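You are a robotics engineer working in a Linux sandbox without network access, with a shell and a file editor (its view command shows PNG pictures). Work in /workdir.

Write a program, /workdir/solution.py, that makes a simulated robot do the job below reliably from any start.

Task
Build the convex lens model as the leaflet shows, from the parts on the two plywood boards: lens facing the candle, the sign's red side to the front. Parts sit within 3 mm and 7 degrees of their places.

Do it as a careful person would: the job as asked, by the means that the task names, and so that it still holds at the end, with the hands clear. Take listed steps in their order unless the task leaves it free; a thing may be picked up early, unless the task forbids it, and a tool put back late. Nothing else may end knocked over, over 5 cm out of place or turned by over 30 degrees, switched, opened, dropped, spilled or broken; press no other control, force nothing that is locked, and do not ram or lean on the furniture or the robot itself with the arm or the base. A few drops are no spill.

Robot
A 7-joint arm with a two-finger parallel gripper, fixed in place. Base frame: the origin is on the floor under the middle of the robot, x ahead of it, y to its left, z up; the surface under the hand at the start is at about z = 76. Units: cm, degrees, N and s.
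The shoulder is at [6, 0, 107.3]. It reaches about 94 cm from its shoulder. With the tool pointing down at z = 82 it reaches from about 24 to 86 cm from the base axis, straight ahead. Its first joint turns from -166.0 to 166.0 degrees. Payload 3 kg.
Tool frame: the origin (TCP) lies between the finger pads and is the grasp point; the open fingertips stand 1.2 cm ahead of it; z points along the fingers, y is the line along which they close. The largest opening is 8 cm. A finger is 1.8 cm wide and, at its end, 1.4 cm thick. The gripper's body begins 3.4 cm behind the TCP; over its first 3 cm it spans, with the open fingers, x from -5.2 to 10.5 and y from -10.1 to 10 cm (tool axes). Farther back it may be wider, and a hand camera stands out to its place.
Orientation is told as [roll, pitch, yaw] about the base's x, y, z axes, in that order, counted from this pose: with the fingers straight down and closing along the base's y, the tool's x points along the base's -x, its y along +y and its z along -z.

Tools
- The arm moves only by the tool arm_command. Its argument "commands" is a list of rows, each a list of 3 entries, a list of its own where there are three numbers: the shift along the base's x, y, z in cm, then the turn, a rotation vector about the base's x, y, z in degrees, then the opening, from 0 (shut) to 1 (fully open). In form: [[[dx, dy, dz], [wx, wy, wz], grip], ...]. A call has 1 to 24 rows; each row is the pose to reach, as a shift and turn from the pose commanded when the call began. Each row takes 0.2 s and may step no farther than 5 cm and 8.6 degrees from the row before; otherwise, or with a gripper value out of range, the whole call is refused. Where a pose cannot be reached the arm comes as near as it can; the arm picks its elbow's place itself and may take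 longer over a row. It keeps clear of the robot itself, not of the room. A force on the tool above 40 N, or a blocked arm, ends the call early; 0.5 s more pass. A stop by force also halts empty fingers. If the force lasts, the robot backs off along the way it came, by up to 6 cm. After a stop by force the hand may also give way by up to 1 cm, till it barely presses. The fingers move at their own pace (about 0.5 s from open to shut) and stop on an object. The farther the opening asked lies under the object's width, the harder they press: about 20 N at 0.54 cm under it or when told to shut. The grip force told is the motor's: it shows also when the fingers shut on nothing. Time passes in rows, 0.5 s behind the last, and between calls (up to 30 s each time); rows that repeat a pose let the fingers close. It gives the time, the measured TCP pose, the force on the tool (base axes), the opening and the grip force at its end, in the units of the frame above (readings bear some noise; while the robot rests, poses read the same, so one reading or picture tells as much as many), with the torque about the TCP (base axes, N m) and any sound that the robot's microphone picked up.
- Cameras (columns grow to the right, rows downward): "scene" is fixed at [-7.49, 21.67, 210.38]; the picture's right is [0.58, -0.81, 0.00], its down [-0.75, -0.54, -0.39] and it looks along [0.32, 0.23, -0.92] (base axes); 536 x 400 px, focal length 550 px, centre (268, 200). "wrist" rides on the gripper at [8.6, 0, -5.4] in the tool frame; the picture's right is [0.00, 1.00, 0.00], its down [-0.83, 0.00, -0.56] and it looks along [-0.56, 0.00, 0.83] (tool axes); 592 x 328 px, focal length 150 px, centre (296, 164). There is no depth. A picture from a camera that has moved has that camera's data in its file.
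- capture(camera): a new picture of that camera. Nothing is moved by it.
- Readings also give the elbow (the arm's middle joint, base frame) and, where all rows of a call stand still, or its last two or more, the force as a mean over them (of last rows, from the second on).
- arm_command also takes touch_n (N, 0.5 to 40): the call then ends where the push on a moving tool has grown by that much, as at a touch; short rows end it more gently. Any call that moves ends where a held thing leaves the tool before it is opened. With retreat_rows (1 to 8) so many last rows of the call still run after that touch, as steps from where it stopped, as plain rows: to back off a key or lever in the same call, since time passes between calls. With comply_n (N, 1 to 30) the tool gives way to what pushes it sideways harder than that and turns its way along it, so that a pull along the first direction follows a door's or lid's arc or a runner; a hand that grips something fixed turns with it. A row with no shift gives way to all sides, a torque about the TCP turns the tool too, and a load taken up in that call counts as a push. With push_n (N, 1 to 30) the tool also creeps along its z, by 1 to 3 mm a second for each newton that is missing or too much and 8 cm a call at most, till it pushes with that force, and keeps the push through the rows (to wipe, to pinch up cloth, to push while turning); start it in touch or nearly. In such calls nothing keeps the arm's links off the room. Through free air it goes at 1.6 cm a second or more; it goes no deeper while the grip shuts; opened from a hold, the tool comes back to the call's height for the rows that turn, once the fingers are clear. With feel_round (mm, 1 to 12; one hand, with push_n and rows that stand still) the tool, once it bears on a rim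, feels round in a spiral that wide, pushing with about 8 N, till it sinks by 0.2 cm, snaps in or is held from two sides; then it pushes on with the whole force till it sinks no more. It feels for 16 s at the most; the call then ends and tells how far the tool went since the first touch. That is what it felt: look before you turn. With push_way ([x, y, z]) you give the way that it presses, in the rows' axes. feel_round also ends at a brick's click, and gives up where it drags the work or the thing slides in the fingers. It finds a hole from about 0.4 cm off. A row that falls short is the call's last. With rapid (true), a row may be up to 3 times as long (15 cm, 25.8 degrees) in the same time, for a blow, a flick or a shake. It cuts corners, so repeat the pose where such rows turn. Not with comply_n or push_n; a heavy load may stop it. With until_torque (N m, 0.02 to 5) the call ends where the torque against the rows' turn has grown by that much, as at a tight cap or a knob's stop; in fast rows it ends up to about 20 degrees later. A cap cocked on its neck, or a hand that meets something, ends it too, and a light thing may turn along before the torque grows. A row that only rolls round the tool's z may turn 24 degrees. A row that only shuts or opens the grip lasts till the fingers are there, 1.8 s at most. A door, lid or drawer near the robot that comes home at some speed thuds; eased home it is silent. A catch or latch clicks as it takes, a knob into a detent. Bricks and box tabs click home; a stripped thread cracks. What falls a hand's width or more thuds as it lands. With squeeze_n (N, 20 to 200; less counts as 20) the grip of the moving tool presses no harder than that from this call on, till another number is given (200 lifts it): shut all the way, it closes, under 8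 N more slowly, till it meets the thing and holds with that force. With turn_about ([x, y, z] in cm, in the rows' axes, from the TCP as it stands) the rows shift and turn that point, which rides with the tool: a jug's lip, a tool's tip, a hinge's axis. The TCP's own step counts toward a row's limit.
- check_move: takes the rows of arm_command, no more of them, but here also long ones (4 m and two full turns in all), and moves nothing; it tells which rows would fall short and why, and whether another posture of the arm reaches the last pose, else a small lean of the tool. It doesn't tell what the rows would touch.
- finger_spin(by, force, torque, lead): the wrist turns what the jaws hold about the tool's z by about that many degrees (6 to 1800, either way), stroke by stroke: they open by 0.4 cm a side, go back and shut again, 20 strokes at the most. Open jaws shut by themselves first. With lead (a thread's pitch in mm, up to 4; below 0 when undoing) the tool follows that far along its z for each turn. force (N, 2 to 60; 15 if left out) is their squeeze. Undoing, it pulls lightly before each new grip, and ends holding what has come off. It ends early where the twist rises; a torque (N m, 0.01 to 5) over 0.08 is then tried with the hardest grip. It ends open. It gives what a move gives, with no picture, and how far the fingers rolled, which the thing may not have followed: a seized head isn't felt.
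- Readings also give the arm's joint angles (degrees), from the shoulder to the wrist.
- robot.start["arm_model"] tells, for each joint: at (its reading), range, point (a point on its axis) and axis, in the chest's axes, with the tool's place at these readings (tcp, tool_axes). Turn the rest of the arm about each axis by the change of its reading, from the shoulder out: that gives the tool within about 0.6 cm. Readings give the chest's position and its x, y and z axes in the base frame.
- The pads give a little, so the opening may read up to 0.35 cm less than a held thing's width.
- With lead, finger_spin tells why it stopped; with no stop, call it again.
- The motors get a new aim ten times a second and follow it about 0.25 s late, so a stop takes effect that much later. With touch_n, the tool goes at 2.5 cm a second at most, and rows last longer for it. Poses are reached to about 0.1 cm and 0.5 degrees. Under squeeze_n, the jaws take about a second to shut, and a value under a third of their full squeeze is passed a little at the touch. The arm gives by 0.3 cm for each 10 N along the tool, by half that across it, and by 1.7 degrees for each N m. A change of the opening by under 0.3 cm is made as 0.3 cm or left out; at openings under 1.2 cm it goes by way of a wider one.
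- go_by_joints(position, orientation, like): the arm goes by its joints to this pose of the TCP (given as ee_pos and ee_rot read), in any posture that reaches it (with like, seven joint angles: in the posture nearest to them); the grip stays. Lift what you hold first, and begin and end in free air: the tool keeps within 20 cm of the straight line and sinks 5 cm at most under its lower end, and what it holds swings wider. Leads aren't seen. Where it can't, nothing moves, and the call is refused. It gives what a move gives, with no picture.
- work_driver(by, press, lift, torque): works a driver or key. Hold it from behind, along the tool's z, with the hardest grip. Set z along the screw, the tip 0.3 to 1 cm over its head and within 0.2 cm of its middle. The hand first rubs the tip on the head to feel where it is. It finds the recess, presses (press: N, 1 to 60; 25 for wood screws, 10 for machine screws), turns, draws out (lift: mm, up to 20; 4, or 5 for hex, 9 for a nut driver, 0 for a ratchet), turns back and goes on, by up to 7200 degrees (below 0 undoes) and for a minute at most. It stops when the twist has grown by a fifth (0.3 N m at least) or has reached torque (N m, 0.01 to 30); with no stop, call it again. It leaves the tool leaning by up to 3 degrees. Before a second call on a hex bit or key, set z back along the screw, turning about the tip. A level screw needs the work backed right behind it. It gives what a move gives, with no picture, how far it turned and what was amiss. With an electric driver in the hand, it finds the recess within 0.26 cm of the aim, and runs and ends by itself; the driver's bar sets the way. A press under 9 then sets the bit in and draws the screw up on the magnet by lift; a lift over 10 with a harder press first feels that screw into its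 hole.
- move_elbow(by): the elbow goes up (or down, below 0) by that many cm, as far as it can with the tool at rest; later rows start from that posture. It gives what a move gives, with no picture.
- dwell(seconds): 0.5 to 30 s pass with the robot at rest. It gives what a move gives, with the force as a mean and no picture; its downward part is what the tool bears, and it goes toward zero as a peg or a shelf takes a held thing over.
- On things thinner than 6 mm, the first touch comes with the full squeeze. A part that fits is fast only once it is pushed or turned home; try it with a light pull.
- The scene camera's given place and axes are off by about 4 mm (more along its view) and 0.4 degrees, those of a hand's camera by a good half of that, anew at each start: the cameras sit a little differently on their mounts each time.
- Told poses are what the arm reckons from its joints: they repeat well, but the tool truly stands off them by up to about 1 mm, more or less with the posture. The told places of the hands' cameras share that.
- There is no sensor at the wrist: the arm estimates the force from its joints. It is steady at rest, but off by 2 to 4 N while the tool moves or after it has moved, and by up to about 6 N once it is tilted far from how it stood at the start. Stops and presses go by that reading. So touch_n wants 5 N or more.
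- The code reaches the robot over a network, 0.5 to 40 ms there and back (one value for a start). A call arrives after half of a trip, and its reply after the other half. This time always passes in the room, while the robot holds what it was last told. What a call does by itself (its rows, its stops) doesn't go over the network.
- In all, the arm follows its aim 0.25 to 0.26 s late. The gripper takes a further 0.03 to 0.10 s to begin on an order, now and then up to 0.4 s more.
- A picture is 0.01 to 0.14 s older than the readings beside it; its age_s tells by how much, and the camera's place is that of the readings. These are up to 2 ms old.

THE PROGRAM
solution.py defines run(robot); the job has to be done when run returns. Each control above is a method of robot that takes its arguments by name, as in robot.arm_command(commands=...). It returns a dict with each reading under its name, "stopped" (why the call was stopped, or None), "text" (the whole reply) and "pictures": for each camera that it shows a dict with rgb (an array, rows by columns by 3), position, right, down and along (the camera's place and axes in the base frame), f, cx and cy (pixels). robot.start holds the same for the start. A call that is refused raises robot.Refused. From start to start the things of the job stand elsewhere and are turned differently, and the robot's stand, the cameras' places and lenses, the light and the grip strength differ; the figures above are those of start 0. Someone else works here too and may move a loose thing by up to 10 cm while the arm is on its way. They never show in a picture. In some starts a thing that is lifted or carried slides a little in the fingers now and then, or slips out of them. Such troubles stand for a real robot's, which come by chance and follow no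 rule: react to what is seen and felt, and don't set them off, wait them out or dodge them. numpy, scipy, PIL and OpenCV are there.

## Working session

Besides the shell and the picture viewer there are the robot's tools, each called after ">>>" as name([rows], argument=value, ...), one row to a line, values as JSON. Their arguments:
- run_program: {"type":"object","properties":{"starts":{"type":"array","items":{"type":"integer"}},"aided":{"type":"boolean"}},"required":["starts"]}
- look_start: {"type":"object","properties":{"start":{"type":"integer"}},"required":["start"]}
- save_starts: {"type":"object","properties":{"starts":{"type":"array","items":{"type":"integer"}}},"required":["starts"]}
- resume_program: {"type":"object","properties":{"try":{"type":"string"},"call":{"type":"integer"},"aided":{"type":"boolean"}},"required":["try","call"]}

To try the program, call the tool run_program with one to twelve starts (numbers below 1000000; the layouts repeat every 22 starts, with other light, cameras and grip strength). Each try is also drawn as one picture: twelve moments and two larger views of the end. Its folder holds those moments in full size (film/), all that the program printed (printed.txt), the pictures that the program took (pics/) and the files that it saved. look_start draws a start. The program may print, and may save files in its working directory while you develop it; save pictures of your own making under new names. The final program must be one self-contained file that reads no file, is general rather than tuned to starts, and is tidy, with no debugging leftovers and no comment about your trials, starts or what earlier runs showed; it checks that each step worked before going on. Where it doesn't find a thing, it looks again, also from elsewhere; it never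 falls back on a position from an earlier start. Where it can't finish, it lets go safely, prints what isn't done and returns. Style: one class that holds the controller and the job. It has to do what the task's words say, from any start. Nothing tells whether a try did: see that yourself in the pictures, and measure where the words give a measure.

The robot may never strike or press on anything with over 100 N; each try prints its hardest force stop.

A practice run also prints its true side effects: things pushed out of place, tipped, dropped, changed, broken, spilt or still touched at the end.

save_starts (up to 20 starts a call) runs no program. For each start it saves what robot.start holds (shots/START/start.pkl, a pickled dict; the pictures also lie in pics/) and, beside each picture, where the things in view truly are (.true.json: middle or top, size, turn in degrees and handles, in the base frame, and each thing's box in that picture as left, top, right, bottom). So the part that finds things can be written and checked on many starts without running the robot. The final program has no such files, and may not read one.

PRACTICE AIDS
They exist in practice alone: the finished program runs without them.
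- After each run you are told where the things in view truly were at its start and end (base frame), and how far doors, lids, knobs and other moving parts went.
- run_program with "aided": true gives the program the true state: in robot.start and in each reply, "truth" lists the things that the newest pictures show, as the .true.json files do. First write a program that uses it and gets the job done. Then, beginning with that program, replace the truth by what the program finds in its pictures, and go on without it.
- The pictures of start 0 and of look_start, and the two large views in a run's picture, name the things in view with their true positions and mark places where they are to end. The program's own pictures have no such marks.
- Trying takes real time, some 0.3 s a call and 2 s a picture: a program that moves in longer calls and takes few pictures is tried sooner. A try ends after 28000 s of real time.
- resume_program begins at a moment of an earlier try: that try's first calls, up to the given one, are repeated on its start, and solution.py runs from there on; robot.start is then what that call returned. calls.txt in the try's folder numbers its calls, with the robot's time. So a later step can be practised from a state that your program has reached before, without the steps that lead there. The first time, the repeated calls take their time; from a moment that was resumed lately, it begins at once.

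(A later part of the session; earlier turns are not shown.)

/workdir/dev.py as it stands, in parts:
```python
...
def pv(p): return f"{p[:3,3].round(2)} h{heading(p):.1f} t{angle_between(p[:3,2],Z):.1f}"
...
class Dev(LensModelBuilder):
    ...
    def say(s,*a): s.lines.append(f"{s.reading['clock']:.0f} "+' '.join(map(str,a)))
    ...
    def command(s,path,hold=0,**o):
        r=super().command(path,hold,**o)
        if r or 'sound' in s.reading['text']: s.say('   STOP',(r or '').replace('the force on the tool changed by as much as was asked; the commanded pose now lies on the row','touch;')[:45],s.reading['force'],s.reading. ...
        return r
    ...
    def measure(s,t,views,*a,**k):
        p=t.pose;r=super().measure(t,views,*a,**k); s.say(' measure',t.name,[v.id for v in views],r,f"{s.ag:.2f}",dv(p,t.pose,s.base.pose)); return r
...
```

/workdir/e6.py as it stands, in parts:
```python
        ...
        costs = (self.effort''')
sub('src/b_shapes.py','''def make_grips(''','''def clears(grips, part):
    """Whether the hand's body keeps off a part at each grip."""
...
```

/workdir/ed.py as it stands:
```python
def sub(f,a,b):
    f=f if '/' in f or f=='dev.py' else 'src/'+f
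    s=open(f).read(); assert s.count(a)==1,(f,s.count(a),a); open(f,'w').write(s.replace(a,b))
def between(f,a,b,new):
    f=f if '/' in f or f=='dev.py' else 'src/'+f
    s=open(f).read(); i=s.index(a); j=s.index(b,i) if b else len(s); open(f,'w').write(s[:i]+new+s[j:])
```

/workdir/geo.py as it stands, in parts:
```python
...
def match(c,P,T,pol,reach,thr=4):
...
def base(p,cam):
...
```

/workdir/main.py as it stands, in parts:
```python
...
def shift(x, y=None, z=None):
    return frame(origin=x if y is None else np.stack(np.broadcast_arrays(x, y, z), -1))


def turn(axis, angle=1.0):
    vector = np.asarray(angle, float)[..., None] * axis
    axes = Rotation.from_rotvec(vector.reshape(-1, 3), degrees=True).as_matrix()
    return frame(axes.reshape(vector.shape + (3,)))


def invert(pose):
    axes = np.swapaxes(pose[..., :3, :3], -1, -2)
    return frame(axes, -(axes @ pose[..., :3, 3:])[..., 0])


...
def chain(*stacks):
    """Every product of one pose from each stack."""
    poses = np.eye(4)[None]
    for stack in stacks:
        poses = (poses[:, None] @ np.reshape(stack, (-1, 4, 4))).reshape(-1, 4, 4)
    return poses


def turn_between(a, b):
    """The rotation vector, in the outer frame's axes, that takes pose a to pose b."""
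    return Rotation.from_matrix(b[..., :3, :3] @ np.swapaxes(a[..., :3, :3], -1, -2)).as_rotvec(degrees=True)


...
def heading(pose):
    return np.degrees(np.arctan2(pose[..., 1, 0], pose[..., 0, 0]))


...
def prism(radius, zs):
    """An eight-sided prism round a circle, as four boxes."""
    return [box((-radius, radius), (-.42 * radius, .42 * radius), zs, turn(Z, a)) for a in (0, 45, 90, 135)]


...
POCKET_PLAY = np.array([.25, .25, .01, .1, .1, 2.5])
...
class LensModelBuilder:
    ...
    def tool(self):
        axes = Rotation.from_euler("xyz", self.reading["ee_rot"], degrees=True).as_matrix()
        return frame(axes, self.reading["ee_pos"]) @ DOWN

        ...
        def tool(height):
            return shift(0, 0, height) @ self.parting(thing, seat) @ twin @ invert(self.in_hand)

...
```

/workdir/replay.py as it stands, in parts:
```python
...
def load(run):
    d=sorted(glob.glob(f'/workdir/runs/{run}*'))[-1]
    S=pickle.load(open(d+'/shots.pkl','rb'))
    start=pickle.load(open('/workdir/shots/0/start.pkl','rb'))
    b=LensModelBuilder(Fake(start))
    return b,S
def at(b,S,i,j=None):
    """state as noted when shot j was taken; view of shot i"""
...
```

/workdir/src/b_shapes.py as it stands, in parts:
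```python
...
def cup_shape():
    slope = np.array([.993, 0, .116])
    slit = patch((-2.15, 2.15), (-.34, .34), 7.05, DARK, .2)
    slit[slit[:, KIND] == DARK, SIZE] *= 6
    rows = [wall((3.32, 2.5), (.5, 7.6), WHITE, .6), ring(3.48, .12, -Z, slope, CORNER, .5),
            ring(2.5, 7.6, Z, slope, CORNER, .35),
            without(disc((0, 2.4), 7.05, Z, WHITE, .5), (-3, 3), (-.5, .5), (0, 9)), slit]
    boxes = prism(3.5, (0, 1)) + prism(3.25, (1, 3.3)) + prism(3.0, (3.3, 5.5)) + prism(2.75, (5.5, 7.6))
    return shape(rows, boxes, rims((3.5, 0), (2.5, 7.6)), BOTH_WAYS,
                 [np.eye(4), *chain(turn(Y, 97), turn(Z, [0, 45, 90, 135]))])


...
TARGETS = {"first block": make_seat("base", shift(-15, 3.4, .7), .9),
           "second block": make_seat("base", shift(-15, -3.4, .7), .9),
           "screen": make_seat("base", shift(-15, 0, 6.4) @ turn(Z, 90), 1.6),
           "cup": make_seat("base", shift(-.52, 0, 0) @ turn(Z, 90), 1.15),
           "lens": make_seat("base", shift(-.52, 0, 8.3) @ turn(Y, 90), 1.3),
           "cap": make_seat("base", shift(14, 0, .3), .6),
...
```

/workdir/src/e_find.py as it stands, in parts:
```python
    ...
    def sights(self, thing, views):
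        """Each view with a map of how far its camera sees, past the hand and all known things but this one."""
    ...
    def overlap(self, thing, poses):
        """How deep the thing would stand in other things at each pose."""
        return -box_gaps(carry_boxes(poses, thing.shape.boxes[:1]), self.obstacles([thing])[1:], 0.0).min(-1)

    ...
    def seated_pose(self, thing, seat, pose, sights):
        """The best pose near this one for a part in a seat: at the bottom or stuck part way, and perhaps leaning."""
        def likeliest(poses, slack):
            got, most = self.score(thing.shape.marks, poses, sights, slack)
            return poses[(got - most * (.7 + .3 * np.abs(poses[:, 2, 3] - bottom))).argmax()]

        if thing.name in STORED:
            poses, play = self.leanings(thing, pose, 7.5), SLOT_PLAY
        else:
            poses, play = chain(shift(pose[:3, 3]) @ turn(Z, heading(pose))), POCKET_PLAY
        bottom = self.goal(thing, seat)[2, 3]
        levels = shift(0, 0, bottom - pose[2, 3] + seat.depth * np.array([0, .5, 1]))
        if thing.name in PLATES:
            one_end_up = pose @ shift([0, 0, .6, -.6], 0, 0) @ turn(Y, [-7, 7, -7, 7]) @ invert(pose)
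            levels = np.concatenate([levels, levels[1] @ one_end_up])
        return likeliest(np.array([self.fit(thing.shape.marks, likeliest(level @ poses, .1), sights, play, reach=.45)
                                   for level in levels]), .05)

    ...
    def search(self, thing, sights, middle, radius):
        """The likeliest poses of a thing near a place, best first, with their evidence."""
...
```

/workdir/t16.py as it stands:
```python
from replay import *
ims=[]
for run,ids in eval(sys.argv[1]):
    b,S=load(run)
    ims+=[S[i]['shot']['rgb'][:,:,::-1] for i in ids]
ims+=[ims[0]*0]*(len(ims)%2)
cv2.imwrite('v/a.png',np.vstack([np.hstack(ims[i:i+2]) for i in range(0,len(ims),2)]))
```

>>> run_program(starts=[1023,1024,1033,1034,1035,1036,1037,1038], aided=true)

```text
start 1023: the program ran to its end; ended at 2324 s after 597 calls; force stops 0; side effects: none; picture: runs/035_start1023/film.png
truly, at the start (base frame, cm): lens model base middle [32.4, 49.2, 77.8], turned -52.0 degrees; slotted block middle [18.8, 68.2, 79.2], turned -25.0 degrees; slotted block middle [2.3, 75.7, 79.2], turned -27.0 degrees; white screen board middle [14.3, 76.3, 82.1], turned -41.0 degrees; red title sign middle [10.8, 72.3, 78.9], turned -41.0 degrees; slit paper cup middle [63.1, 30.6, 80.8], turned -159.0 degrees; round glass lens middle [48.2, 24.7, 78.9], turned -144.0 degrees; green bottle cap middle [55.7, 21.2, 78.5], turned 43.0 degrees; yellow candle middle [52.9, 17.0, 80.0], turned 126.0 degrees; lens parts board middle [54.0, 24.0, 76.8], turned -54.0 degrees
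truly, at the end (base frame, cm): lens model base middle [32.4, 49.2, 77.8], turned -52.0 degrees; slotted block middle [18.8, 68.2, 79.2], turned -25.0 degrees; slotted block middle [2.3, 75.7, 79.2], turned -27.0 degrees; white screen board middle [14.3, 76.3, 82.1], turned -41.0 degrees; red title sign middle [10.8, 72.3, 78.9], turned -41.0 degrees; slit paper cup middle [56.0, 37.6, 80.7], turned -113.0 degrees; round glass lens middle [48.2, 24.7, 78.9], turned -144.0 degrees; green bottle cap middle [55.7, 21.2, 78.5], turned 43.0 degrees; yellow candle middle [52.9, 17.0, 80.0], turned 126.0 degrees
truly, parts that move: lighter trigger slides from 0 (shut) to 8 (open) mm: -0 at the start, -0 to -0 on the way, -0 at the end; matchbox tray slides from 0 (shut) to 98 (open) mm: 0 at the start, 0 to 0 on the way, 0 at the end
Not in place: cup

start 1024: the program ran to its end; ended at 240 s after 86 calls; force stops 0; side effects: none; picture: runs/035_start1024/film.png
truly, at the start (base frame, cm): lens model base middle [28.8, 51.6, 77.8], turned -44.0 degrees; slotted block middle [7.5, 65.7, 77.2], turned -37.0 degrees; slotted block middle [-0.3, 66.6, 79.2], turned -53.0 degrees; white screen board middle [4.7, 81.1, 82.1], turned -44.0 degrees; red title sign middle [1.0, 77.3, 78.9], turned -44.0 degrees; slit paper cup middle [50.7, 37.4, 81.4], turned 17.0 degrees; round glass lens middle [42.5, 27.3, 78.9], turned -129.0 degrees; green bottle cap middle [34.9, 24.0, 77.5], turned 137.0 degrees; yellow candle middle [49.0, 21.1, 80.0], turned 141.0 degrees; lens parts board middle [48.4, 28.1, 76.8], turned -39.0 degrees; lens model leaflet middle [62.3, 57.8, 90.8], turned -44.0 degrees
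truly, at the end (base frame, cm): lens model base middle [28.8, 51.6, 77.8], turned -44.0 degrees; slotted block middle [7.5, 65.7, 77.2], turned -37.0 degrees; slotted block middle [-0.3, 66.6, 79.2], turned -53.0 degrees; white screen board middle [4.7, 81.1, 82.1], turned -44.0 degrees; red title sign middle [1.0, 77.3, 78.9], turned -44.0 degrees; slit paper cup middle [28.5, 51.9, 82.2], turned 45.0 degrees; round glass lens middle [42.5, 27.3, 78.9], turned -129.0 degrees; green bottle cap middle [34.9, 24.0, 77.5], turned 137.0 degrees; yellow candle middle [49.0, 21.1, 80.0], turned 141.0 degrees
truly, parts that move: lighter trigger slides from 0 (shut) to 8 (open) mm: -0 at the start, -0 to -0 on the way, -0 at the end; matchbox tray slides from 0 (shut) to 98 (open) mm: 0 at the start, 0 to 0 on the way, 0 at the end
The model is built.

start 1033: the program ran to its end; ended at 169 s after 61 calls; force stops 0; side effects: none; picture: runs/035_start1033/film.png
truly, at the start (base frame, cm): lens model base middle [35.2, 53.1, 77.8], turned -36.0 degrees; slotted block middle [3.5, 64.2, 79.2], turned 140.0 degrees; slotted block middle [8.8, 58.9, 77.2], turned 24.0 degrees; white screen board middle [6.4, 74.3, 82.1], turned -44.0 degrees; red title sign middle [2.6, 70.5, 78.9], turned -44.0 degrees; slit paper cup middle [51.6, 31.3, 81.4], turned 18.0 degrees; round glass lens middle [44.7, 22.4, 78.9], turned -139.0 degrees; green bottle cap middle [62.4, 24.3, 77.7], turned -95.0 degrees; yellow candle middle [50.2, 15.2, 80.0], turned 131.0 degrees; screen parts board middle [2.3, 70.1, 76.8], turned -44.0 degrees
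truly, at the end (base frame, cm): lens model base middle [35.2, 53.1, 77.8], turned -36.0 degrees; slotted block middle [3.5, 64.2, 79.2], turned 140.0 degrees; slotted block middle [8.8, 58.9, 77.2], turned 24.0 degrees; white screen board middle [6.4, 74.3, 82.1], turned -44.0 degrees; red title sign middle [2.6, 70.5, 78.9], turned -44.0 degrees; slit paper cup middle [34.9, 53.4, 82.2], turned 54.0 degrees; round glass lens middle [44.7, 22.4, 78.9], turned -139.0 degrees; green bottle cap middle [62.4, 24.3, 77.7], turned -95.0 degrees; yellow candle middle [50.2, 15.2, 80.0], turned 131.0 degrees; lens parts board middle [50.6, 22.3, 76.8], turned -49.0 degrees
truly, parts that move: lighter trigger slides from 0 (shut) to 8 (open) mm: -0 at the start, -0 to -0 on the way, -0 at the end
The model is built.

start 1034: the program ran to its end; ended at 237 s after 91 calls; force stops 0; side effects: none; picture: runs/035_start1034/film.png
truly, at the start (base frame, cm): lens model base middle [38.5, 55.5, 77.8], turned -45.0 degrees; slotted block middle [8.1, 67.2, 79.2], turned 156.0 degrees; slotted block middle [26.5, 77.8, 77.2], turned -127.0 degrees; white screen board middle [15.8, 79.3, 82.1], turned -45.0 degrees; red title sign middle [12.0, 75.5, 78.9], turned -45.0 degrees; slit paper cup middle [56.0, 38.9, 81.4], turned -136.0 degrees; round glass lens middle [51.4, 30.6, 78.9], turned -143.0 degrees; green bottle cap middle [64.7, 24.0, 78.5], turned 9.0 degrees; yellow candle middle [56.4, 23.0, 80.0], turned 127.0 degrees; lens parts board middle [57.3, 30.0, 76.8], turned -53.0 degrees
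truly, at the end (base frame, cm): lens model base middle [38.5, 55.5, 77.8], turned -45.0 degrees; slotted block middle [8.1, 67.2, 79.2], turned 156.0 degrees; slotted block middle [26.5, 77.8, 77.2], turned -127.0 degrees; white screen board middle [15.8, 79.3, 82.1], turned -45.0 degrees; red title sign middle [12.0, 75.5, 78.9], turned -45.0 degrees; slit paper cup middle [38.2, 55.9, 82.2], turned -135.0 degrees; round glass lens middle [51.4, 30.6, 78.9], turned -143.0 degrees; green bottle cap middle [64.7, 24.0, 78.5], turned 9.0 degrees; yellow candle middle [56.4, 23.0, 80.0], turned 127.0 degrees
truly, parts that move: lighter trigger slides from 0 (shut) to 8 (open) mm: -0 at the start, -0 to -0 on the way, -0 at the end
The model is built.

start 1035: the program ran to its end; ended at 332 s after 123 calls; force stops 0; side effects: none; picture: runs/035_start1035/film.png
truly, at the start (base frame, cm): lens model base middle [29.6, 45.8, 77.8], turned -48.0 degrees; slotted block middle [6.4, 84.6, 77.2], turned 97.0 degrees; slotted block middle [18.2, 70.1, 77.2], turned -58.0 degrees; white screen board middle [11.2, 72.0, 82.1], turned -66.0 degrees; red title sign middle [6.3, 69.9, 78.9], turned -66.0 degrees; slit paper cup middle [60.9, 16.9, 80.8], turned -163.0 degrees; round glass lens middle [45.4, 23.4, 78.9], turned -135.0 degrees; green bottle cap middle [48.4, 19.9, 78.5], turned -105.0 degrees; yellow candle middle [51.3, 16.6, 80.0], turned 135.0 degrees; lens parts board middle [51.3, 23.7, 76.8], turned -45.0 degrees; lens model leaflet middle [62.3, 49.1, 90.8], turned -50.0 degrees
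truly, at the end (base frame, cm): lens model base middle [29.6, 45.8, 77.8], turned -48.0 degrees; slotted block middle [6.4, 84.6, 77.2], turned 97.0 degrees; slotted block middle [18.2, 70.1, 77.2], turned -58.0 degrees; white screen board middle [11.2, 72.0, 82.1], turned -66.0 degrees; red title sign middle [6.3, 69.9, 78.9], turned -66.0 degrees; slit paper cup middle [29.3, 46.2, 82.2], turned 42.0 degrees; round glass lens middle [45.4, 23.4, 78.9], turned -135.0 degrees; green bottle cap middle [48.4, 19.9, 78.5], turned -105.0 degrees; yellow candle middle [51.3, 16.6, 80.0], turned 135.0 degrees
truly, parts that move: lighter trigger slides from 0 (shut) to 8 (open) mm: -0 at the start, -0 to -0 on the way, -0 at the end; matchbox tray slides from 0 (shut) to 98 (open) mm: 0 at the start, 0 to 0 on the way, 0 at the end
The model is built.

start 1036: the program ran to its end; ended at 271 s after 94 calls; force stops 0; side effects: none; picture: runs/035_start1036/film.png
truly, at the start (base frame, cm): lens model base middle [35.9, 62.4, 77.8], turned -42.0 degrees; slotted block middle [-3.4, 82.9, 77.2], turned -105.0 degrees; slotted block middle [8.8, 72.5, 79.2], turned -45.0 degrees; white screen board middle [14.3, 83.0, 82.1], turned -45.0 degrees; red title sign middle [10.6, 79.2, 78.9], turned -45.0 degrees; slit paper cup middle [58.2, 44.1, 81.4], turned 40.0 degrees; round glass lens middle [51.5, 39.0, 78.9], turned -140.0 degrees; green bottle cap middle [51.2, 32.7, 78.5], turned 170.0 degrees; yellow candle middle [56.9, 31.8, 80.0], turned 130.0 degrees
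truly, at the end (base frame, cm): lens model base middle [35.9, 62.4, 77.8], turned -42.0 degrees; slotted block middle [-3.4, 82.9, 77.2], turned -105.0 degrees; slotted block middle [8.8, 72.5, 79.2], turned -45.0 degrees; white screen board middle [14.3, 83.0, 82.1], turned -45.0 degrees; red title sign middle [10.6, 79.2, 78.9], turned -45.0 degrees; slit paper cup middle [35.6, 62.7, 82.2], turned 69.0 degrees; round glass lens middle [51.5, 39.0, 78.9], turned -140.0 degrees; green bottle cap middle [51.2, 32.7, 78.5], turned 170.0 degrees; yellow candle middle [56.9, 31.8, 80.0], turned 130.0 degrees
truly, parts that move: lighter trigger slides from 0 (shut) to 8 (open) mm: -0 at the start, -0 to -0 on the way, -0 at the end
The model is built.

start 1037: the program ran to its end; ended at 340 s after 121 calls; force stops 0; side effects: none; picture: runs/035_start1037/film.png
truly, at the start (base frame, cm): lens model base middle [35.0, 51.2, 77.8], turned -32.0 degrees; slotted block middle [1.0, 73.5, 79.2], turned -95.0 degrees; slotted block middle [10.9, 84.6, 79.2], turned 10.0 degrees; white screen board middle [16.7, 77.4, 82.1], turned -45.0 degrees; red title sign middle [13.0, 73.6, 78.9], turned -45.0 degrees; slit paper cup middle [59.8, 32.0, 81.4], turned 94.0 degrees; round glass lens middle [50.1, 24.8, 78.9], turned -122.0 degrees; green bottle cap middle [54.8, 14.0, 77.5], turned -25.0 degrees; yellow candle middle [57.4, 19.5, 80.0], turned 148.0 degrees; lens parts board middle [55.8, 26.4, 76.8], turned -32.0 degrees
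truly, at the end (base frame, cm): lens model base middle [35.0, 51.2, 77.8], turned -32.0 degrees; slotted block middle [1.0, 73.5, 79.2], turned -95.0 degrees; slotted block middle [10.9, 84.6, 79.2], turned 10.0 degrees; white screen board middle [16.7, 77.4, 82.1], turned -45.0 degrees; red title sign middle [13.0, 73.6, 78.9], turned -45.0 degrees; slit paper cup middle [34.5, 51.4, 82.2], turned -111.0 degrees; round glass lens middle [50.1, 24.8, 78.9], turned -122.0 degrees; green bottle cap middle [54.8, 14.0, 77.5], turned -25.0 degrees; yellow candle middle [57.4, 19.5, 80.0], turned 148.0 degrees
truly, parts that move: lighter trigger slides from 0 (shut) to 8 (open) mm: -0 at the start, -0 to -0 on the way, -0 at the end
The model is built.

start 1038: the program ran to its end; ended at 167 s after 57 calls; force stops 0; side effects: none; picture: runs/035_start1038/film.png
truly, at the start (base frame, cm): lens model base middle [42.7, 50.6, 77.8], turned -41.0 degrees; slotted block middle [17.6, 76.4, 79.2], turned -64.0 degrees; slotted block middle [12.6, 72.8, 79.2], turned 127.0 degrees; white screen board middle [20.7, 76.5, 82.1], turned -58.0 degrees; red title sign middle [16.1, 73.7, 78.9], turned -58.0 degrees; slit paper cup middle [64.5, 33.6, 81.4], turned 46.0 degrees; round glass lens middle [58.3, 28.0, 78.9], turned -134.0 degrees; green bottle cap middle [72.6, 29.8, 78.5], turned -152.0 degrees; yellow candle middle [64.3, 21.2, 80.0], turned 136.0 degrees; screen parts board middle [15.7, 73.4, 76.8], turned -58.0 degrees
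truly, at the end (base frame, cm): lens model base middle [42.7, 50.6, 77.8], turned -41.0 degrees; slotted block middle [17.6, 76.4, 79.2], turned -64.0 degrees; slotted block middle [12.6, 72.8, 79.2], turned 127.0 degrees; white screen board middle [20.7, 76.5, 82.1], turned -58.0 degrees; red title sign middle [16.1, 73.7, 78.9], turned -58.0 degrees; slit paper cup middle [42.3, 50.9, 82.2], turned 49.0 degrees; round glass lens middle [58.3, 28.0, 78.9], turned -134.0 degrees; green bottle cap middle [72.6, 29.8, 78.5], turned -152.0 degrees; yellow candle middle [64.3, 21.2, 80.0], turned 136.0 degrees
truly, parts that move: lighter trigger slides from 0 (shut) to 8 (open) mm: -0 at the start, -0 to -0 on the way, -0 at the end; matchbox tray slides from 0 (shut) to 98 (open) mm: 0 at the start, 0 to 0 on the way, 0 at the end
The model is built.
```

```bash
cd /workdir && for s in 1036 1037; do echo == $s; sed -n '/DROPPED/,$p' runs/035_start$s/log.txt | cut -c1-170 | grep -v "true in hand\|held cup\|measure base"; done; echo == 1023; sed -n '/DROPPED/,$p' runs/035_start1023/log.txt | grep -E "PLAN|TROUBLE|picked|sag|STOP" | cut -c1-170 | head -40
```

```text
== 1036
155 DROPPED cup [55.5  54.75 81.55] h-150.0 t56.0
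155 TROUBLE emulated drop
164  locate cup [16, 17] 28 [58.41 56.78 79.4 ] h-143.9 t74.0 seat0 ['0.45/0.66', '0.42/0.66']
164 SCOUT cup [58.41 56.78 79.4 ] h-143.9 t74.0 true [([54.7, 57.1, 80.3], -101.0, 75)]
176  locate cup [18] 12 None []
185  locate cup [19, 20] 28 [58.26 56.84 79.28] h-87.6 t72.6 seat0 ['0.48/0.59', '0.26/1.04']
185 SCOUT cup [58.26 56.84 79.28] h-87.6 t72.6 true [([54.7, 57.1, 80.3], -101.0, 75)]
198  locate cup [21] 12 [58.39 56.78 79.47] h-63.5 t74.0 seat0 ['0.24/0.29', '0.19/0.29']
203  locate cup [21, 22] 2.5 [58.36 56.71 79.47] h-110.1 t75.3 seat0 ['0.43/0.57', '0.05/0.64']
203 PLAN cup [58.36 56.71 79.47] h-110.1 t75.3 tool tilt 15.0 grip [-0. -0.  7.] station None
214  measure cup [23] False 0.16 d[0. 0. 0.]mm r[0. 0. 0.]
219  measure cup [23, 24] False 0.07 d[0. 0. 0.]mm r[0. 0. 0.]
223  picked w 5.05 5.1
249  LOWER cup from d[ 0.9  0.4 12.6]mm r[-0.   0.3 -0.2] -> d[-0.5  0.2  1.5]mm r[-0.1 -0.3 -0.3] left 0.15 F [ 0.5 -1.1  6.6]
260  locate second block [28] 12 None []
266  measure cup [28, 29] True 0.35 d[ 0.6 -0.  -1.6]mm r[0.2 0.1 1.1]
266 INSPECT cup True [0.05 0.98] [0.05 0.01 0.  ]
270 END cpu 90 shots 31
== 1037
154 DROPPED cup [56.96 43.29 81.49] h-20.5 t55.7
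154 TROUBLE emulated drop
167  locate cup [16, 17] 28 [56.89 44.18 79.55] h130.1 t97.0 seat0 ['0.44/0.76', '0.43/0.75']
167 SCOUT cup [56.89 44.18 79.55] h130.1 t97.0 true [([59.5, 41.3, 79.0], 68.0, 97)]
180  locate cup [18] 12 [57.01 44.03 79.55] h40.7 t97.0 seat0 ['0.22/0.53', '0.19/0.53']
184  locate cup [18, 19] 2.5 [56.96 44.11 79.53] h40.6 t97.0 seat0 ['0.45/0.90', '0.45/0.89']
192  locate cup [18, 19, 20] 2.5 [56.96 44.11 79.52] h40.4 t97.0 seat0 ['0.69/1.26', '0.68/1.25']
200  locate cup [18, 19, 20, 21] 2.5 [56.96 44.1  79.51] h130.5 t97.0 seat0 ['0.87/1.73', '0.80/1.80']
200 PLAN cup [56.96 44.1  79.51] h130.5 t97.0 tool tilt 18.0 grip [-0.7 -0.2  3.5] station [12.58 65.45 81.08] h-0.0 t97.0
217  measure cup [22] True 0.63 d[-1.   0.3  0.2]mm r[-0.  -0.  -0.6]
221  measure cup [22, 23] True 0.73 d[-1.  -0.1  0.5]mm r[-0.  -0.   0.2]
225  picked w 5.78 4.8
248  LOWER cup from d[ 0.3 -0.2  4.9]mm r[-0. -0. -0.] -> d[0.8 0.5 0. ]mm r[ 0.1 -0.1 -0. ] left 0.00 F [-0.2 -0.8  3.5]
249  sag 0.0
256  locate cup [26] 12 [12.6  65.41 81.04] h-87.1 t95.4 seat0 ['0.24/0.33', '0.23/0.33']
263  measure screen [26, 27] True 0.55 d[-0. -0.  0.]mm r[-0.2  0.1  0. ]
263  locate cup [26, 27] 2.5 [12.51 65.42 81.13] h-89.9 t97.0 seat0 ['0.41/0.62', '0.40/0.61']
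270  measure screen [26, 27, 28] True 0.69 d[-0.1  0.2 -0. ]mm r[0.  0.  0.1]
270  locate cup [26, 27, 28] 2.5 [12.5  65.4  81.13] h-90.1 t97.0 seat0 ['0.66/0.92', '0.65/0.92']
277  measure screen [26, 27, 28, 29] True 0.69 d[-0. -0. -0.]mm r[-0. -0. -0.]
277  locate cup [26, 27, 28, 29] 2.5 [12.51 65.43 81.12] h0.6 t97.0 seat0 ['0.91/1.28', '0.90/1.28']
277 PLAN cup [12.51 65.43 81.12] h0.6 t97.0 tool tilt 58.0 grip [0. 0. 7.] station None
291  measure cup [30] True 0.69 d[-0.5 -0.9  0.3]mm r[ 0.  -0.  -0.7]
296  measure cup [30, 31] True 0.71 d[-0.7 -0.8  0.3]mm r[ 0.  -0.  -0.6]
299  picked w 5.02 4.6
321    STOP stopped in row 14: touch;'s line, as far alon [-0.5, -2.8, 2.8] None w 5.09
321  LOWER cup from d[-0.5 -0.1 13. ]mm r[-0.1 -0.   0.1] -> d[0.6 0.5 4.5]mm r[-0.1 -0.   0.1] left 0.45 F [ 0.8 -1.3  0.1]
333  measure cup [35, 36] True 0.49 d[-0.2 -0.1 -4.8]mm r[-0.   0.   3.5]
333 INSPECT cup True [0.05 3.59] [ 0.03 -0.04  0.01]
340 END cpu 104 shots 38
== 1023
153 TROUBLE emulated drop
419 TROUBLE the cup wasn't found
528 TROUBLE the cup wasn't found
644 TROUBLE the cup wasn't found
758 TROUBLE the cup wasn't found
876 TROUBLE the cup wasn't found
995 TROUBLE the cup wasn't found
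1555 TROUBLE the cup wasn't found
1652 TROUBLE the cup wasn't found
2008 TROUBLE the cup wasn't found
2106 TROUBLE the cup wasn't found
2207 TROUBLE the cup wasn't found
2308 TROUBLE the cup wasn't found
2308 TROUBLE the cup couldn't be set in its place
```

```bash
cd /workdir && sed -n '/DROPPED/,$p' runs/035_start1023/log.txt | cut -c1-170 | head -50; python3 t16.py "[('035_start1023',[16,17,18,19]),('035_start1036',[21,22,23,24])]"
```

```text
153 DROPPED cup [55.81 36.23 82.01] h69.1 t17.5
153 TROUBLE emulated drop
163  locate cup [16, 17] 28 [55.81 36.66 77.4 ] h67.3 t20.2 seat0 ['0.59/1.35', '0.24/1.34']
163 SCOUT cup [55.81 36.66 77.4 ] h67.3 t20.2 true [([56.0, 37.6, 80.7], -113.0, 17)]
175  locate cup [18] 12 [53.25 38.19 77.26] h67.2 t24.4 seat0 ['0.23/0.63', '0.12/0.60']
179  locate cup [18, 19] 2.5 None []
179  locate cup [19] 12 [48.7  36.06 77.97] h44.2 t30.2 seat0 ['0.20/0.54', '0.17/0.56']
187  locate screen board [20] 12 None []
187  locate cup [19, 20] 2.5 None []
187  locate cup [20] 12 None []
198  locate cup [21, 22] 28 [55.68 36.39 77.42] h132.5 t23.9 seat0 ['0.22/0.56', '0.21/0.57']
198 SCOUT cup [55.68 36.39 77.42] h132.5 t23.9 true [([56.0, 37.6, 80.7], -113.0, 17)]
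212  locate cup [23] 12 None []
222  locate cup [24, 25] 28 [55.72 36.55 77.19] h66.2 t22.7 seat0 ['0.35/1.34', '0.06/1.15']
222 SCOUT cup [55.72 36.55 77.19] h66.2 t22.7 true [([56.0, 37.6, 80.7], -113.0, 17)]
236  locate screen board [26] 12 None []
236  locate cup [26] 12 None []
245  locate cup [27, 28] 28 [55.72 36.35 77.4 ] h67.6 t26.0 seat0 ['0.24/1.07', '0.07/0.54']
245 SCOUT cup [55.72 36.35 77.4 ] h67.6 t26.0 true [([56.0, 37.6, 80.7], -113.0, 17)]
258  locate cup [29] 12 None []
266  locate cup [30, 31] 28 [55.72 36.49 77.03] h67.1 t17.2 seat0 ['0.89/1.35', '0.02/0.73']
266 SCOUT cup [55.72 36.49 77.03] h67.1 t17.2 true [([56.0, 37.6, 80.7], -113.0, 17)]
281  locate screen board [32] 12 None []
281  locate cup [32] 12 None []
290  locate cup [33, 34] 28 None []
311  locate cup [35, 36] 28 [28.32 33.11 79.49] h128.4 t97.0 seat0 ['0.26/0.71', '0.23/0.96']
311 SCOUT cup [28.32 33.11 79.49] h128.4 t97.0 true [([56.0, 37.6, 80.7], -113.0, 17)]
326  locate cup [37] 12 None []
339  locate cup [38, 39] 28 None []
362  locate cup [40, 41] 28 None []
381  locate cup [42, 43] 28 None []
401  locate cup [44, 45] 28 None []
419  locate cup [46, 47] 28 None []
419 SCOUT cup [28.32 33.11 79.49] h128.4 t97.0 true [([56.0, 37.6, 80.7], -113.0, 17)]
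419 TROUBLE the cup wasn't found
434  locate cup [48] 12 None []
448  locate cup [49, 50] 28 None []
469  locate cup [51, 52] 28 None []
489  locate cup [53, 54] 28 None []
510  locate cup [55, 56] 28 None []
528  locate cup [57, 58] 28 None []
528 SCOUT cup [28.32 33.11 79.49] h128.4 t97.0 true [([56.0, 37.6, 80.7], -113.0, 17)]
528 TROUBLE the cup wasn't found
543  locate cup [59] 12 None []
554  locate cup [60, 61] 28 None []
580  locate cup [62, 63] 28 None []
601  locate cup [64, 65] 28 None []
624  locate cup [66, 67] 28 None []
644  locate cup [68, 69] 28 None []
644 SCOUT cup [28.32 33.11 79.49] h128.4 t97.0 true [([56.0, 37.6, 80.7], -113.0, 17)]
```

View /workdir/v/a.png

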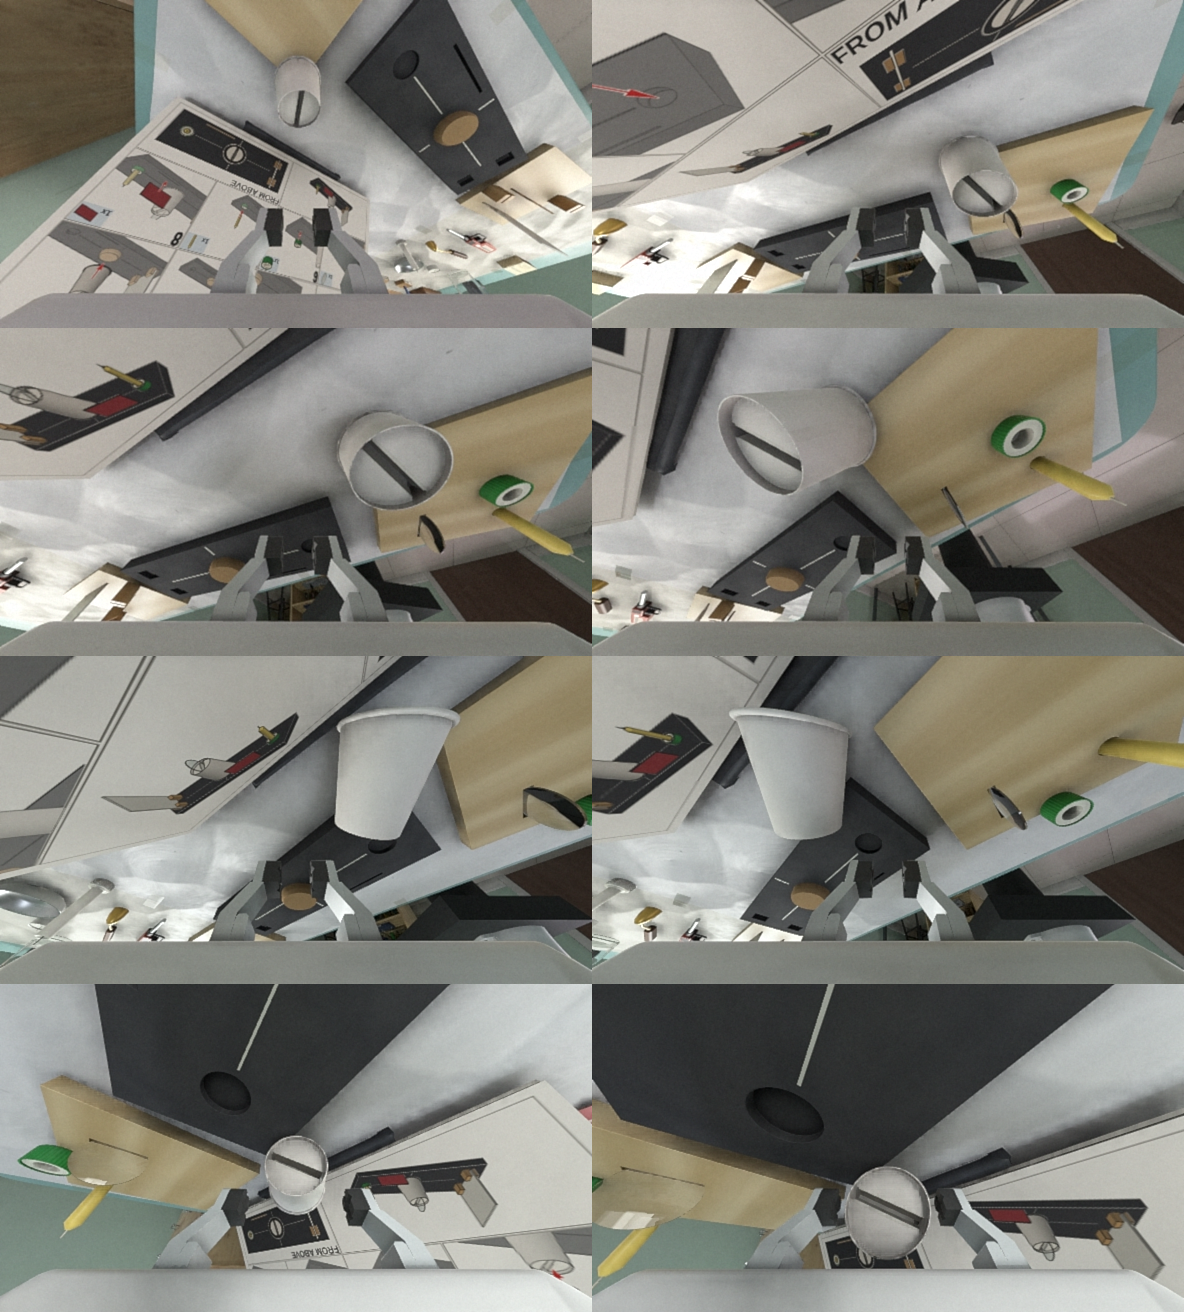

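```bash
cd /workdir && cat > e8.py <<'E'
from ed import *
sub('src/b_shapes.py','''    boxes = prism(3.5, (0, 1)) + prism(3.25, (1, 3.3)) + prism(3.0, (3.3, 5.5)) + prism(2.75, (5.5, 7.6))
''','''    boxes = prism(2.75, (5.5, 7.6)) + prism(3.0, (3.3, 5.5)) + prism(3.25, (1, 3.3)) + prism(3.5, (0, 1))
''')
sub('src/e_find.py','''"""How deep the thing would stand in other things at each pose."""''','''"""How deep the thing's first box, which nothing else can reach into, would stand in other things."""''')
sub('src/e_find.py','''            poses, play = chain(shift(pose[:3, 3]) @ turn(Z, heading(pose))), POCKET_PLAY
''','''            spins = np.arange(0, 180, 4) if thing.kind == "cup" else 0
            poses, play = chain(shift(pose[:3, 3]), turn(Z, heading(pose) + spins)), POCKET_PLAY
''')
E
python3 e8.py && ./build.sh && cat > t32.py <<'E'
from replay import *
b,S=load('035_start1023'); t=b.things['cup']
for ids,r in (([16,17],28),([18],12),([18,19],2.5),([19,20],2.5),([21,22],28),([24,25],28),([27,28],28),([33,34],28),([35,36],28),([40,41],28),([42,43],28)):
    V=[at(b,S,i,18) for i in ids]; b.held=None
    f=b.search(t,b.sights(t,V),np.array([55.8,36.6,78]),r)
    print(ids,[(pv(x.pose),round(x.got,2),round(x.most,2)) for x in f[:2]])
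E
cat > t33.py <<'E'
from replay import *
import re,os
for d in sorted(glob.glob('runs/03[2-5]_*')):
    if not os.path.exists(d+'/log.txt'): continue
    run=d[5:]; b=None; row=''
    L=open(d+'/log.txt').read().split('\n')
    for k,l in enumerate(L):
        m=re.match(r'\d+  measure cup (\[.*?\]) True',l)
        if m and k+1<len(L) and 'INSPECT cup' in L[k+1]:
            if b is None: b,S=load(run)
            ids=eval(m.group(1)); V=[at(b,S,i,ids[-1]) for i in ids]; t=b.things['cup']; t.seat=TARGETS['cup']
            ok=b.measure(t,V); e=(heading(invert(b.base.pose)@t.pose))%180-90
            row+=f" {ok} {e:.1f} (was {L[k+1].split('[')[1].split(']')[0].split()[1]}, {len(ids)}v)"
    print(run,row,flush=True)
E
export OMP_NUM_THREADS=1; (python3 t32.py > v/o0.txt 2>&1 & python3 t33.py > v/o1.txt 2>&1; wait); cat v/o0.txt v/o1.txt
```

```text
[16, 17] [('[55.77 36.42 77.07] h67.2 t17.6', np.float64(0.89), np.float64(1.36)), ('[56.09 38.51 76.03] h65.1 t0.0', np.float64(0.34), np.float64(1.27))]
[18] [('[55.71 36.23 77.03] h66.9 t19.0', np.float64(0.46), np.float64(0.61)), ('[55.5  33.76 78.32] h65.1 t42.2', np.float64(0.37), np.float64(0.53))]
[18, 19] [('[55.74 36.48 77.07] h67.1 t17.8', np.float64(0.7), np.float64(1.22)), ('[56.22 38.61 76.05] h67.5 t0.0', np.float64(0.09), np.float64(1.21))]
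[19, 20] [('[55.77 36.47 77.08] h66.4 t17.9', np.float64(0.48), np.float64(0.92)), ('[55.78 36.46 77.09] h14.4 t18.0', np.float64(0.11), np.float64(0.93))]
[21, 22] [('[55.78 36.46 77.13] h100.2 t17.5', np.float64(0.28), np.float64(0.77)), ('[55.82 36.45 77.12] h-3.8 t17.8', np.float64(0.21), np.float64(0.84))]
[24, 25] [('[55.8  36.35 77.08] h67.2 t18.3', np.float64(0.88), np.float64(1.35)), ('[55.93 34.82 77.67] h66.8 t29.6', np.float64(0.49), np.float64(1.34))]
[27, 28] [('[55.77 36.39 77.12] h67.1 t18.1', np.float64(0.48), np.float64(1.17)), ('[55.35 35.   78.04] h68.6 t32.4', np.float64(0.21), np.float64(0.98))]
[33, 34] [('[55.82 36.41 77.13] h67.1 t17.7', np.float64(0.43), np.float64(1.17)), ('[56.16 38.67 76.01] h64.5 t0.0', np.float64(0.1), np.float64(1.2))]
[35, 36] [('[55.74 36.45 77.04] h65.9 t17.7', np.float64(0.41), np.float64(0.99)), ('[28.16 32.97 79.48] h130.0 t97.0', np.float64(0.26), np.float64(0.72))]
[40, 41] [('[55.32 36.37 77.18] h8.1 t16.9', np.float64(0.2), np.float64(0.43)), ('[52.09 39.9  78.98] h-84.5 t61.4', np.float64(0.2), np.float64(0.72))]
[42, 43] [('[35.87 39.09 81.87] h-135.6 t98.6', np.float64(0.07), np.float64(0.51)), ('[43.08 46.09 79.34] h-97.5 t72.1', np.float64(0.07), np.float64(0.67))]
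032_start1001  True 0.1 (was 0.18, 2v) True -0.1 (was 0.11, 4v)
032_start1002  True -0.4 (was 0.51, 2v) True -0.2 (was 0.16, 4v)
032_start1003  True 0.3 (was 0.31, 2v) True -0.1 (was 0.15, 4v) True 0.2 (was 0.17, 4v) True 0.2 (was 0.17, 4v)
032_start1004  True -0.1 (was 0.2, 2v) True 0.8 (was 0.43, 4v)
032_start1005  True 0.2 (was 0.19, 2v)
032_start1006  True -0.3 (was 0.43, 2v) True -0.8 (was 0.71, 4v)
032_start1007  True -0.0 (was 0.26, 2v) True 0.1 (was 0.22, 4v)
032_start1008  True 0.1 (was 0.15, 2v) True 0.8 (was 0.58, 4v)
032_start1009  True 0.4 (was 0.55, 2v) True 0.6 (was 0.67, 4v)
032_start1010  True -0.5 (was 0.54, 2v) True -0.1 (was 0.35, 4v)
032_start111  True -0.7 (was 0.99, 2v) True 0.6 (was 1.09, 4v)
032_start119  True -1.0 (was 0.1, 2v) True 1.1 (was 0.29, 4v)
033_start1011  True 0.2 (was 0.25, 2v) True 0.1 (was 0.28, 4v)
033_start1012  True 0.4 (was 0.26, 2v) True -0.2 (was 0.14, 4v)
033_start1013  True 0.1 (was 0.06, 2v) True -0.6 (was 0.59, 4v)
033_start1014  True -0.2 (was 0.38, 2v) True -0.5 (was 0.47, 4v)
033_start1015  True -0.2 (was 0.21, 2v) True -0.4 (was 0.36, 4v)
033_start1016  True -0.4 (was 0.49, 2v) True 0.1 (was 0.28, 4v)
033_start1017  True -0.0 (was 0.23, 2v) True -0.3 (was 0.25, 4v)
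033_start1018  True 0.2 (was 0.28, 2v) True -0.3 (was 0.28, 4v)
033_start1019  True -0.0 (was 0.07, 2v) True 0.0 (was 0.16, 4v)
033_start1020  True -0.4 (was 0.41, 2v) True -0.4 (was 0.38, 4v)
033_start1021  True -0.4 (was 0.47, 2v) True -0.7 (was 0.68, 4v)
033_start1022  True 0.4 (was 0.44, 2v) True 0.5 (was 0.56, 4v)
034_start1023 
034_start1024 
034_start1025  True -0.0 (was 0.27, 2v) True -0.1 (was 0.24, 4v)
034_start1026  True -0.4 (was 0.45, 2v) True -0.3 (was 0.29, 4v)
034_start1027  True 0.0 (was 0.1, 2v) True -0.0 (was 0.22, 4v)
034_start1028  True -1.1 (was 1.11, 2v) True -0.4 (was 0.42, 4v) True -0.3 (was 0.31, 4v)
034_start1029  True 0.8 (was 0.75, 2v) True 0.7 (was 0.74, 4v)
034_start1030  True 0.5 (was 0.14, 2v) True -0.8 (was 0.76, 2v) True -0.3 (was 0.3, 4v)
034_start1031  True 0.6 (was 0.62, 2v) True 0.2 (was 0.38, 4v)
034_start1032  True -0.3 (was 0.43, 2v) True -0.4 (was 0.43, 4v)
035_start1023 
035_start1024  True -0.6 (was 0.62, 2v)
035_start1033  True 0.2 (was 0.33, 2v)
035_start1034  True -0.2 (was 0.32, 2v)
035_start1035  True -0.1 (was 0.21, 2v)
035_start1036  True 21.3 (was 0.98, 2v)
035_start1037  True 11.6 (was 3.59, 2v)
035_start1038  True -0.2 (was 0.32, 2v)
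```

```bash
cd /workdir && cat > e9.py <<'E'
from ed import *
sub('dev.py','''        r=super().command(path,hold,**o)
''','''        d=s.hook.get('fling',{})
        if s.held and d.get(s.held.name) and not o and len(path)>3:
            k=int(d[s.held.name].pop(0)*len(path)); poses=np.concatenate([path,path[-1:],path[-1:]])[:min(k+2,24)]
            rows=[[w.tolist(),v.tolist(),float(s.clench/8 if i<len(poses)-2 else min(1,(s.reading['width']+1.2)/8))] for i,(w,v) in enumerate(zip(poses[:,:3,3]-s.aim[:3,3],turn_between(s.aim,poses)))]
            s.reading=s.robot.arm_command(commands=rows); s.aim=poses[-1]; s.clench=min(8,s.reading['width']+1.2) ; s.reading['grasp_force']=0
            s.say('DROPPED',s.held.name,pv(s.tool()@s.in_hand)); raise RuntimeError('emulated drop')
        r=super().command(path,hold,**o)
''')
E
python3 e9.py && python3 - <<'E'
import json,numpy as np
h={"1023":{"drop":{"cup":.25},"only":["cup"]},"1036":{"lay":1,"seed":1036*7,"only":["cup"]}}
for s,f in zip(range(1039,1049),[.15,.25,.35,.45,.55,.65,.75,.85,.3,.4]): h[str(s)]={"fling":{"cup":[f,.5]},"only":["cup","lens"]}
json.dump(h,open('/workdir/hooks.json','w'))
E
cat verdict.py
```

```text
import pickle,glob,re,sys,numpy as np
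from dev import *
for d in sorted(sum([glob.glob(f'runs/{r}_*') for r in sys.argv[1:]],[]),key=lambda d:(d[:8],int(d.split('start')[1]))):
    T=pickle.load(open(d+'/truths.pkl','rb')); S=pickle.load(open(d+'/shots.pkl','rb')); L=open(d+'/log.txt').read()
    P=S[-1]['poses']; B=P['base']; tr=[x for c,t in T[-5:] for x in t or []]
    tb=[x for x in tr if x['name']=='lens model base']
    if not tb: print(d,'no truth'); continue
    o=np.array(tb[-1]['centre'])+(0,0,.6); out=[]
    for n in PARTS:
        k='block' if 'block' in n else n; g=TARGETS[n].place[:3,3]+(0,0,3.8*(n=='cup'))
        c=[((np.array(x['centre'])-o)@B[:3,:3]-g,x) for x in tr if x['name']==TRUE[k]]
        if not c: out.append(n[:3]+'?'); continue
        e,x=min(c[::-1],key=lambda a:round(np.linalg.norm(a[0]),0)); t=x['tilt']%90; t=min(t,90-t)
        y=(x['yaw']-heading(B)+45)%90-45 if k in('block','screen','sign','cup') else 0
        if np.linalg.norm(e)>.195 or t>3 or abs(y)>3: out.append(f"{n[:3]} {np.linalg.norm(e)*10:.1f}mm t{t} y{y:.0f}")
    ins=''.join(w[0]+w[1]+' ' for w in re.findall(r'INSPECT (\w+).*? False',L))
    print(d[5:],re.search(r'(\d+) END cpu (\d+)',L).groups(),'L',L.count('LOWER'),'|',', '.join(out),'| redo',ins,'|',[t[:34] for t in re.findall(r'TROUBLE (.*)',L)][:4],'NOT DONE'*('NOT DONE' in L),'ERROR'*('Traceback' in L))
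```

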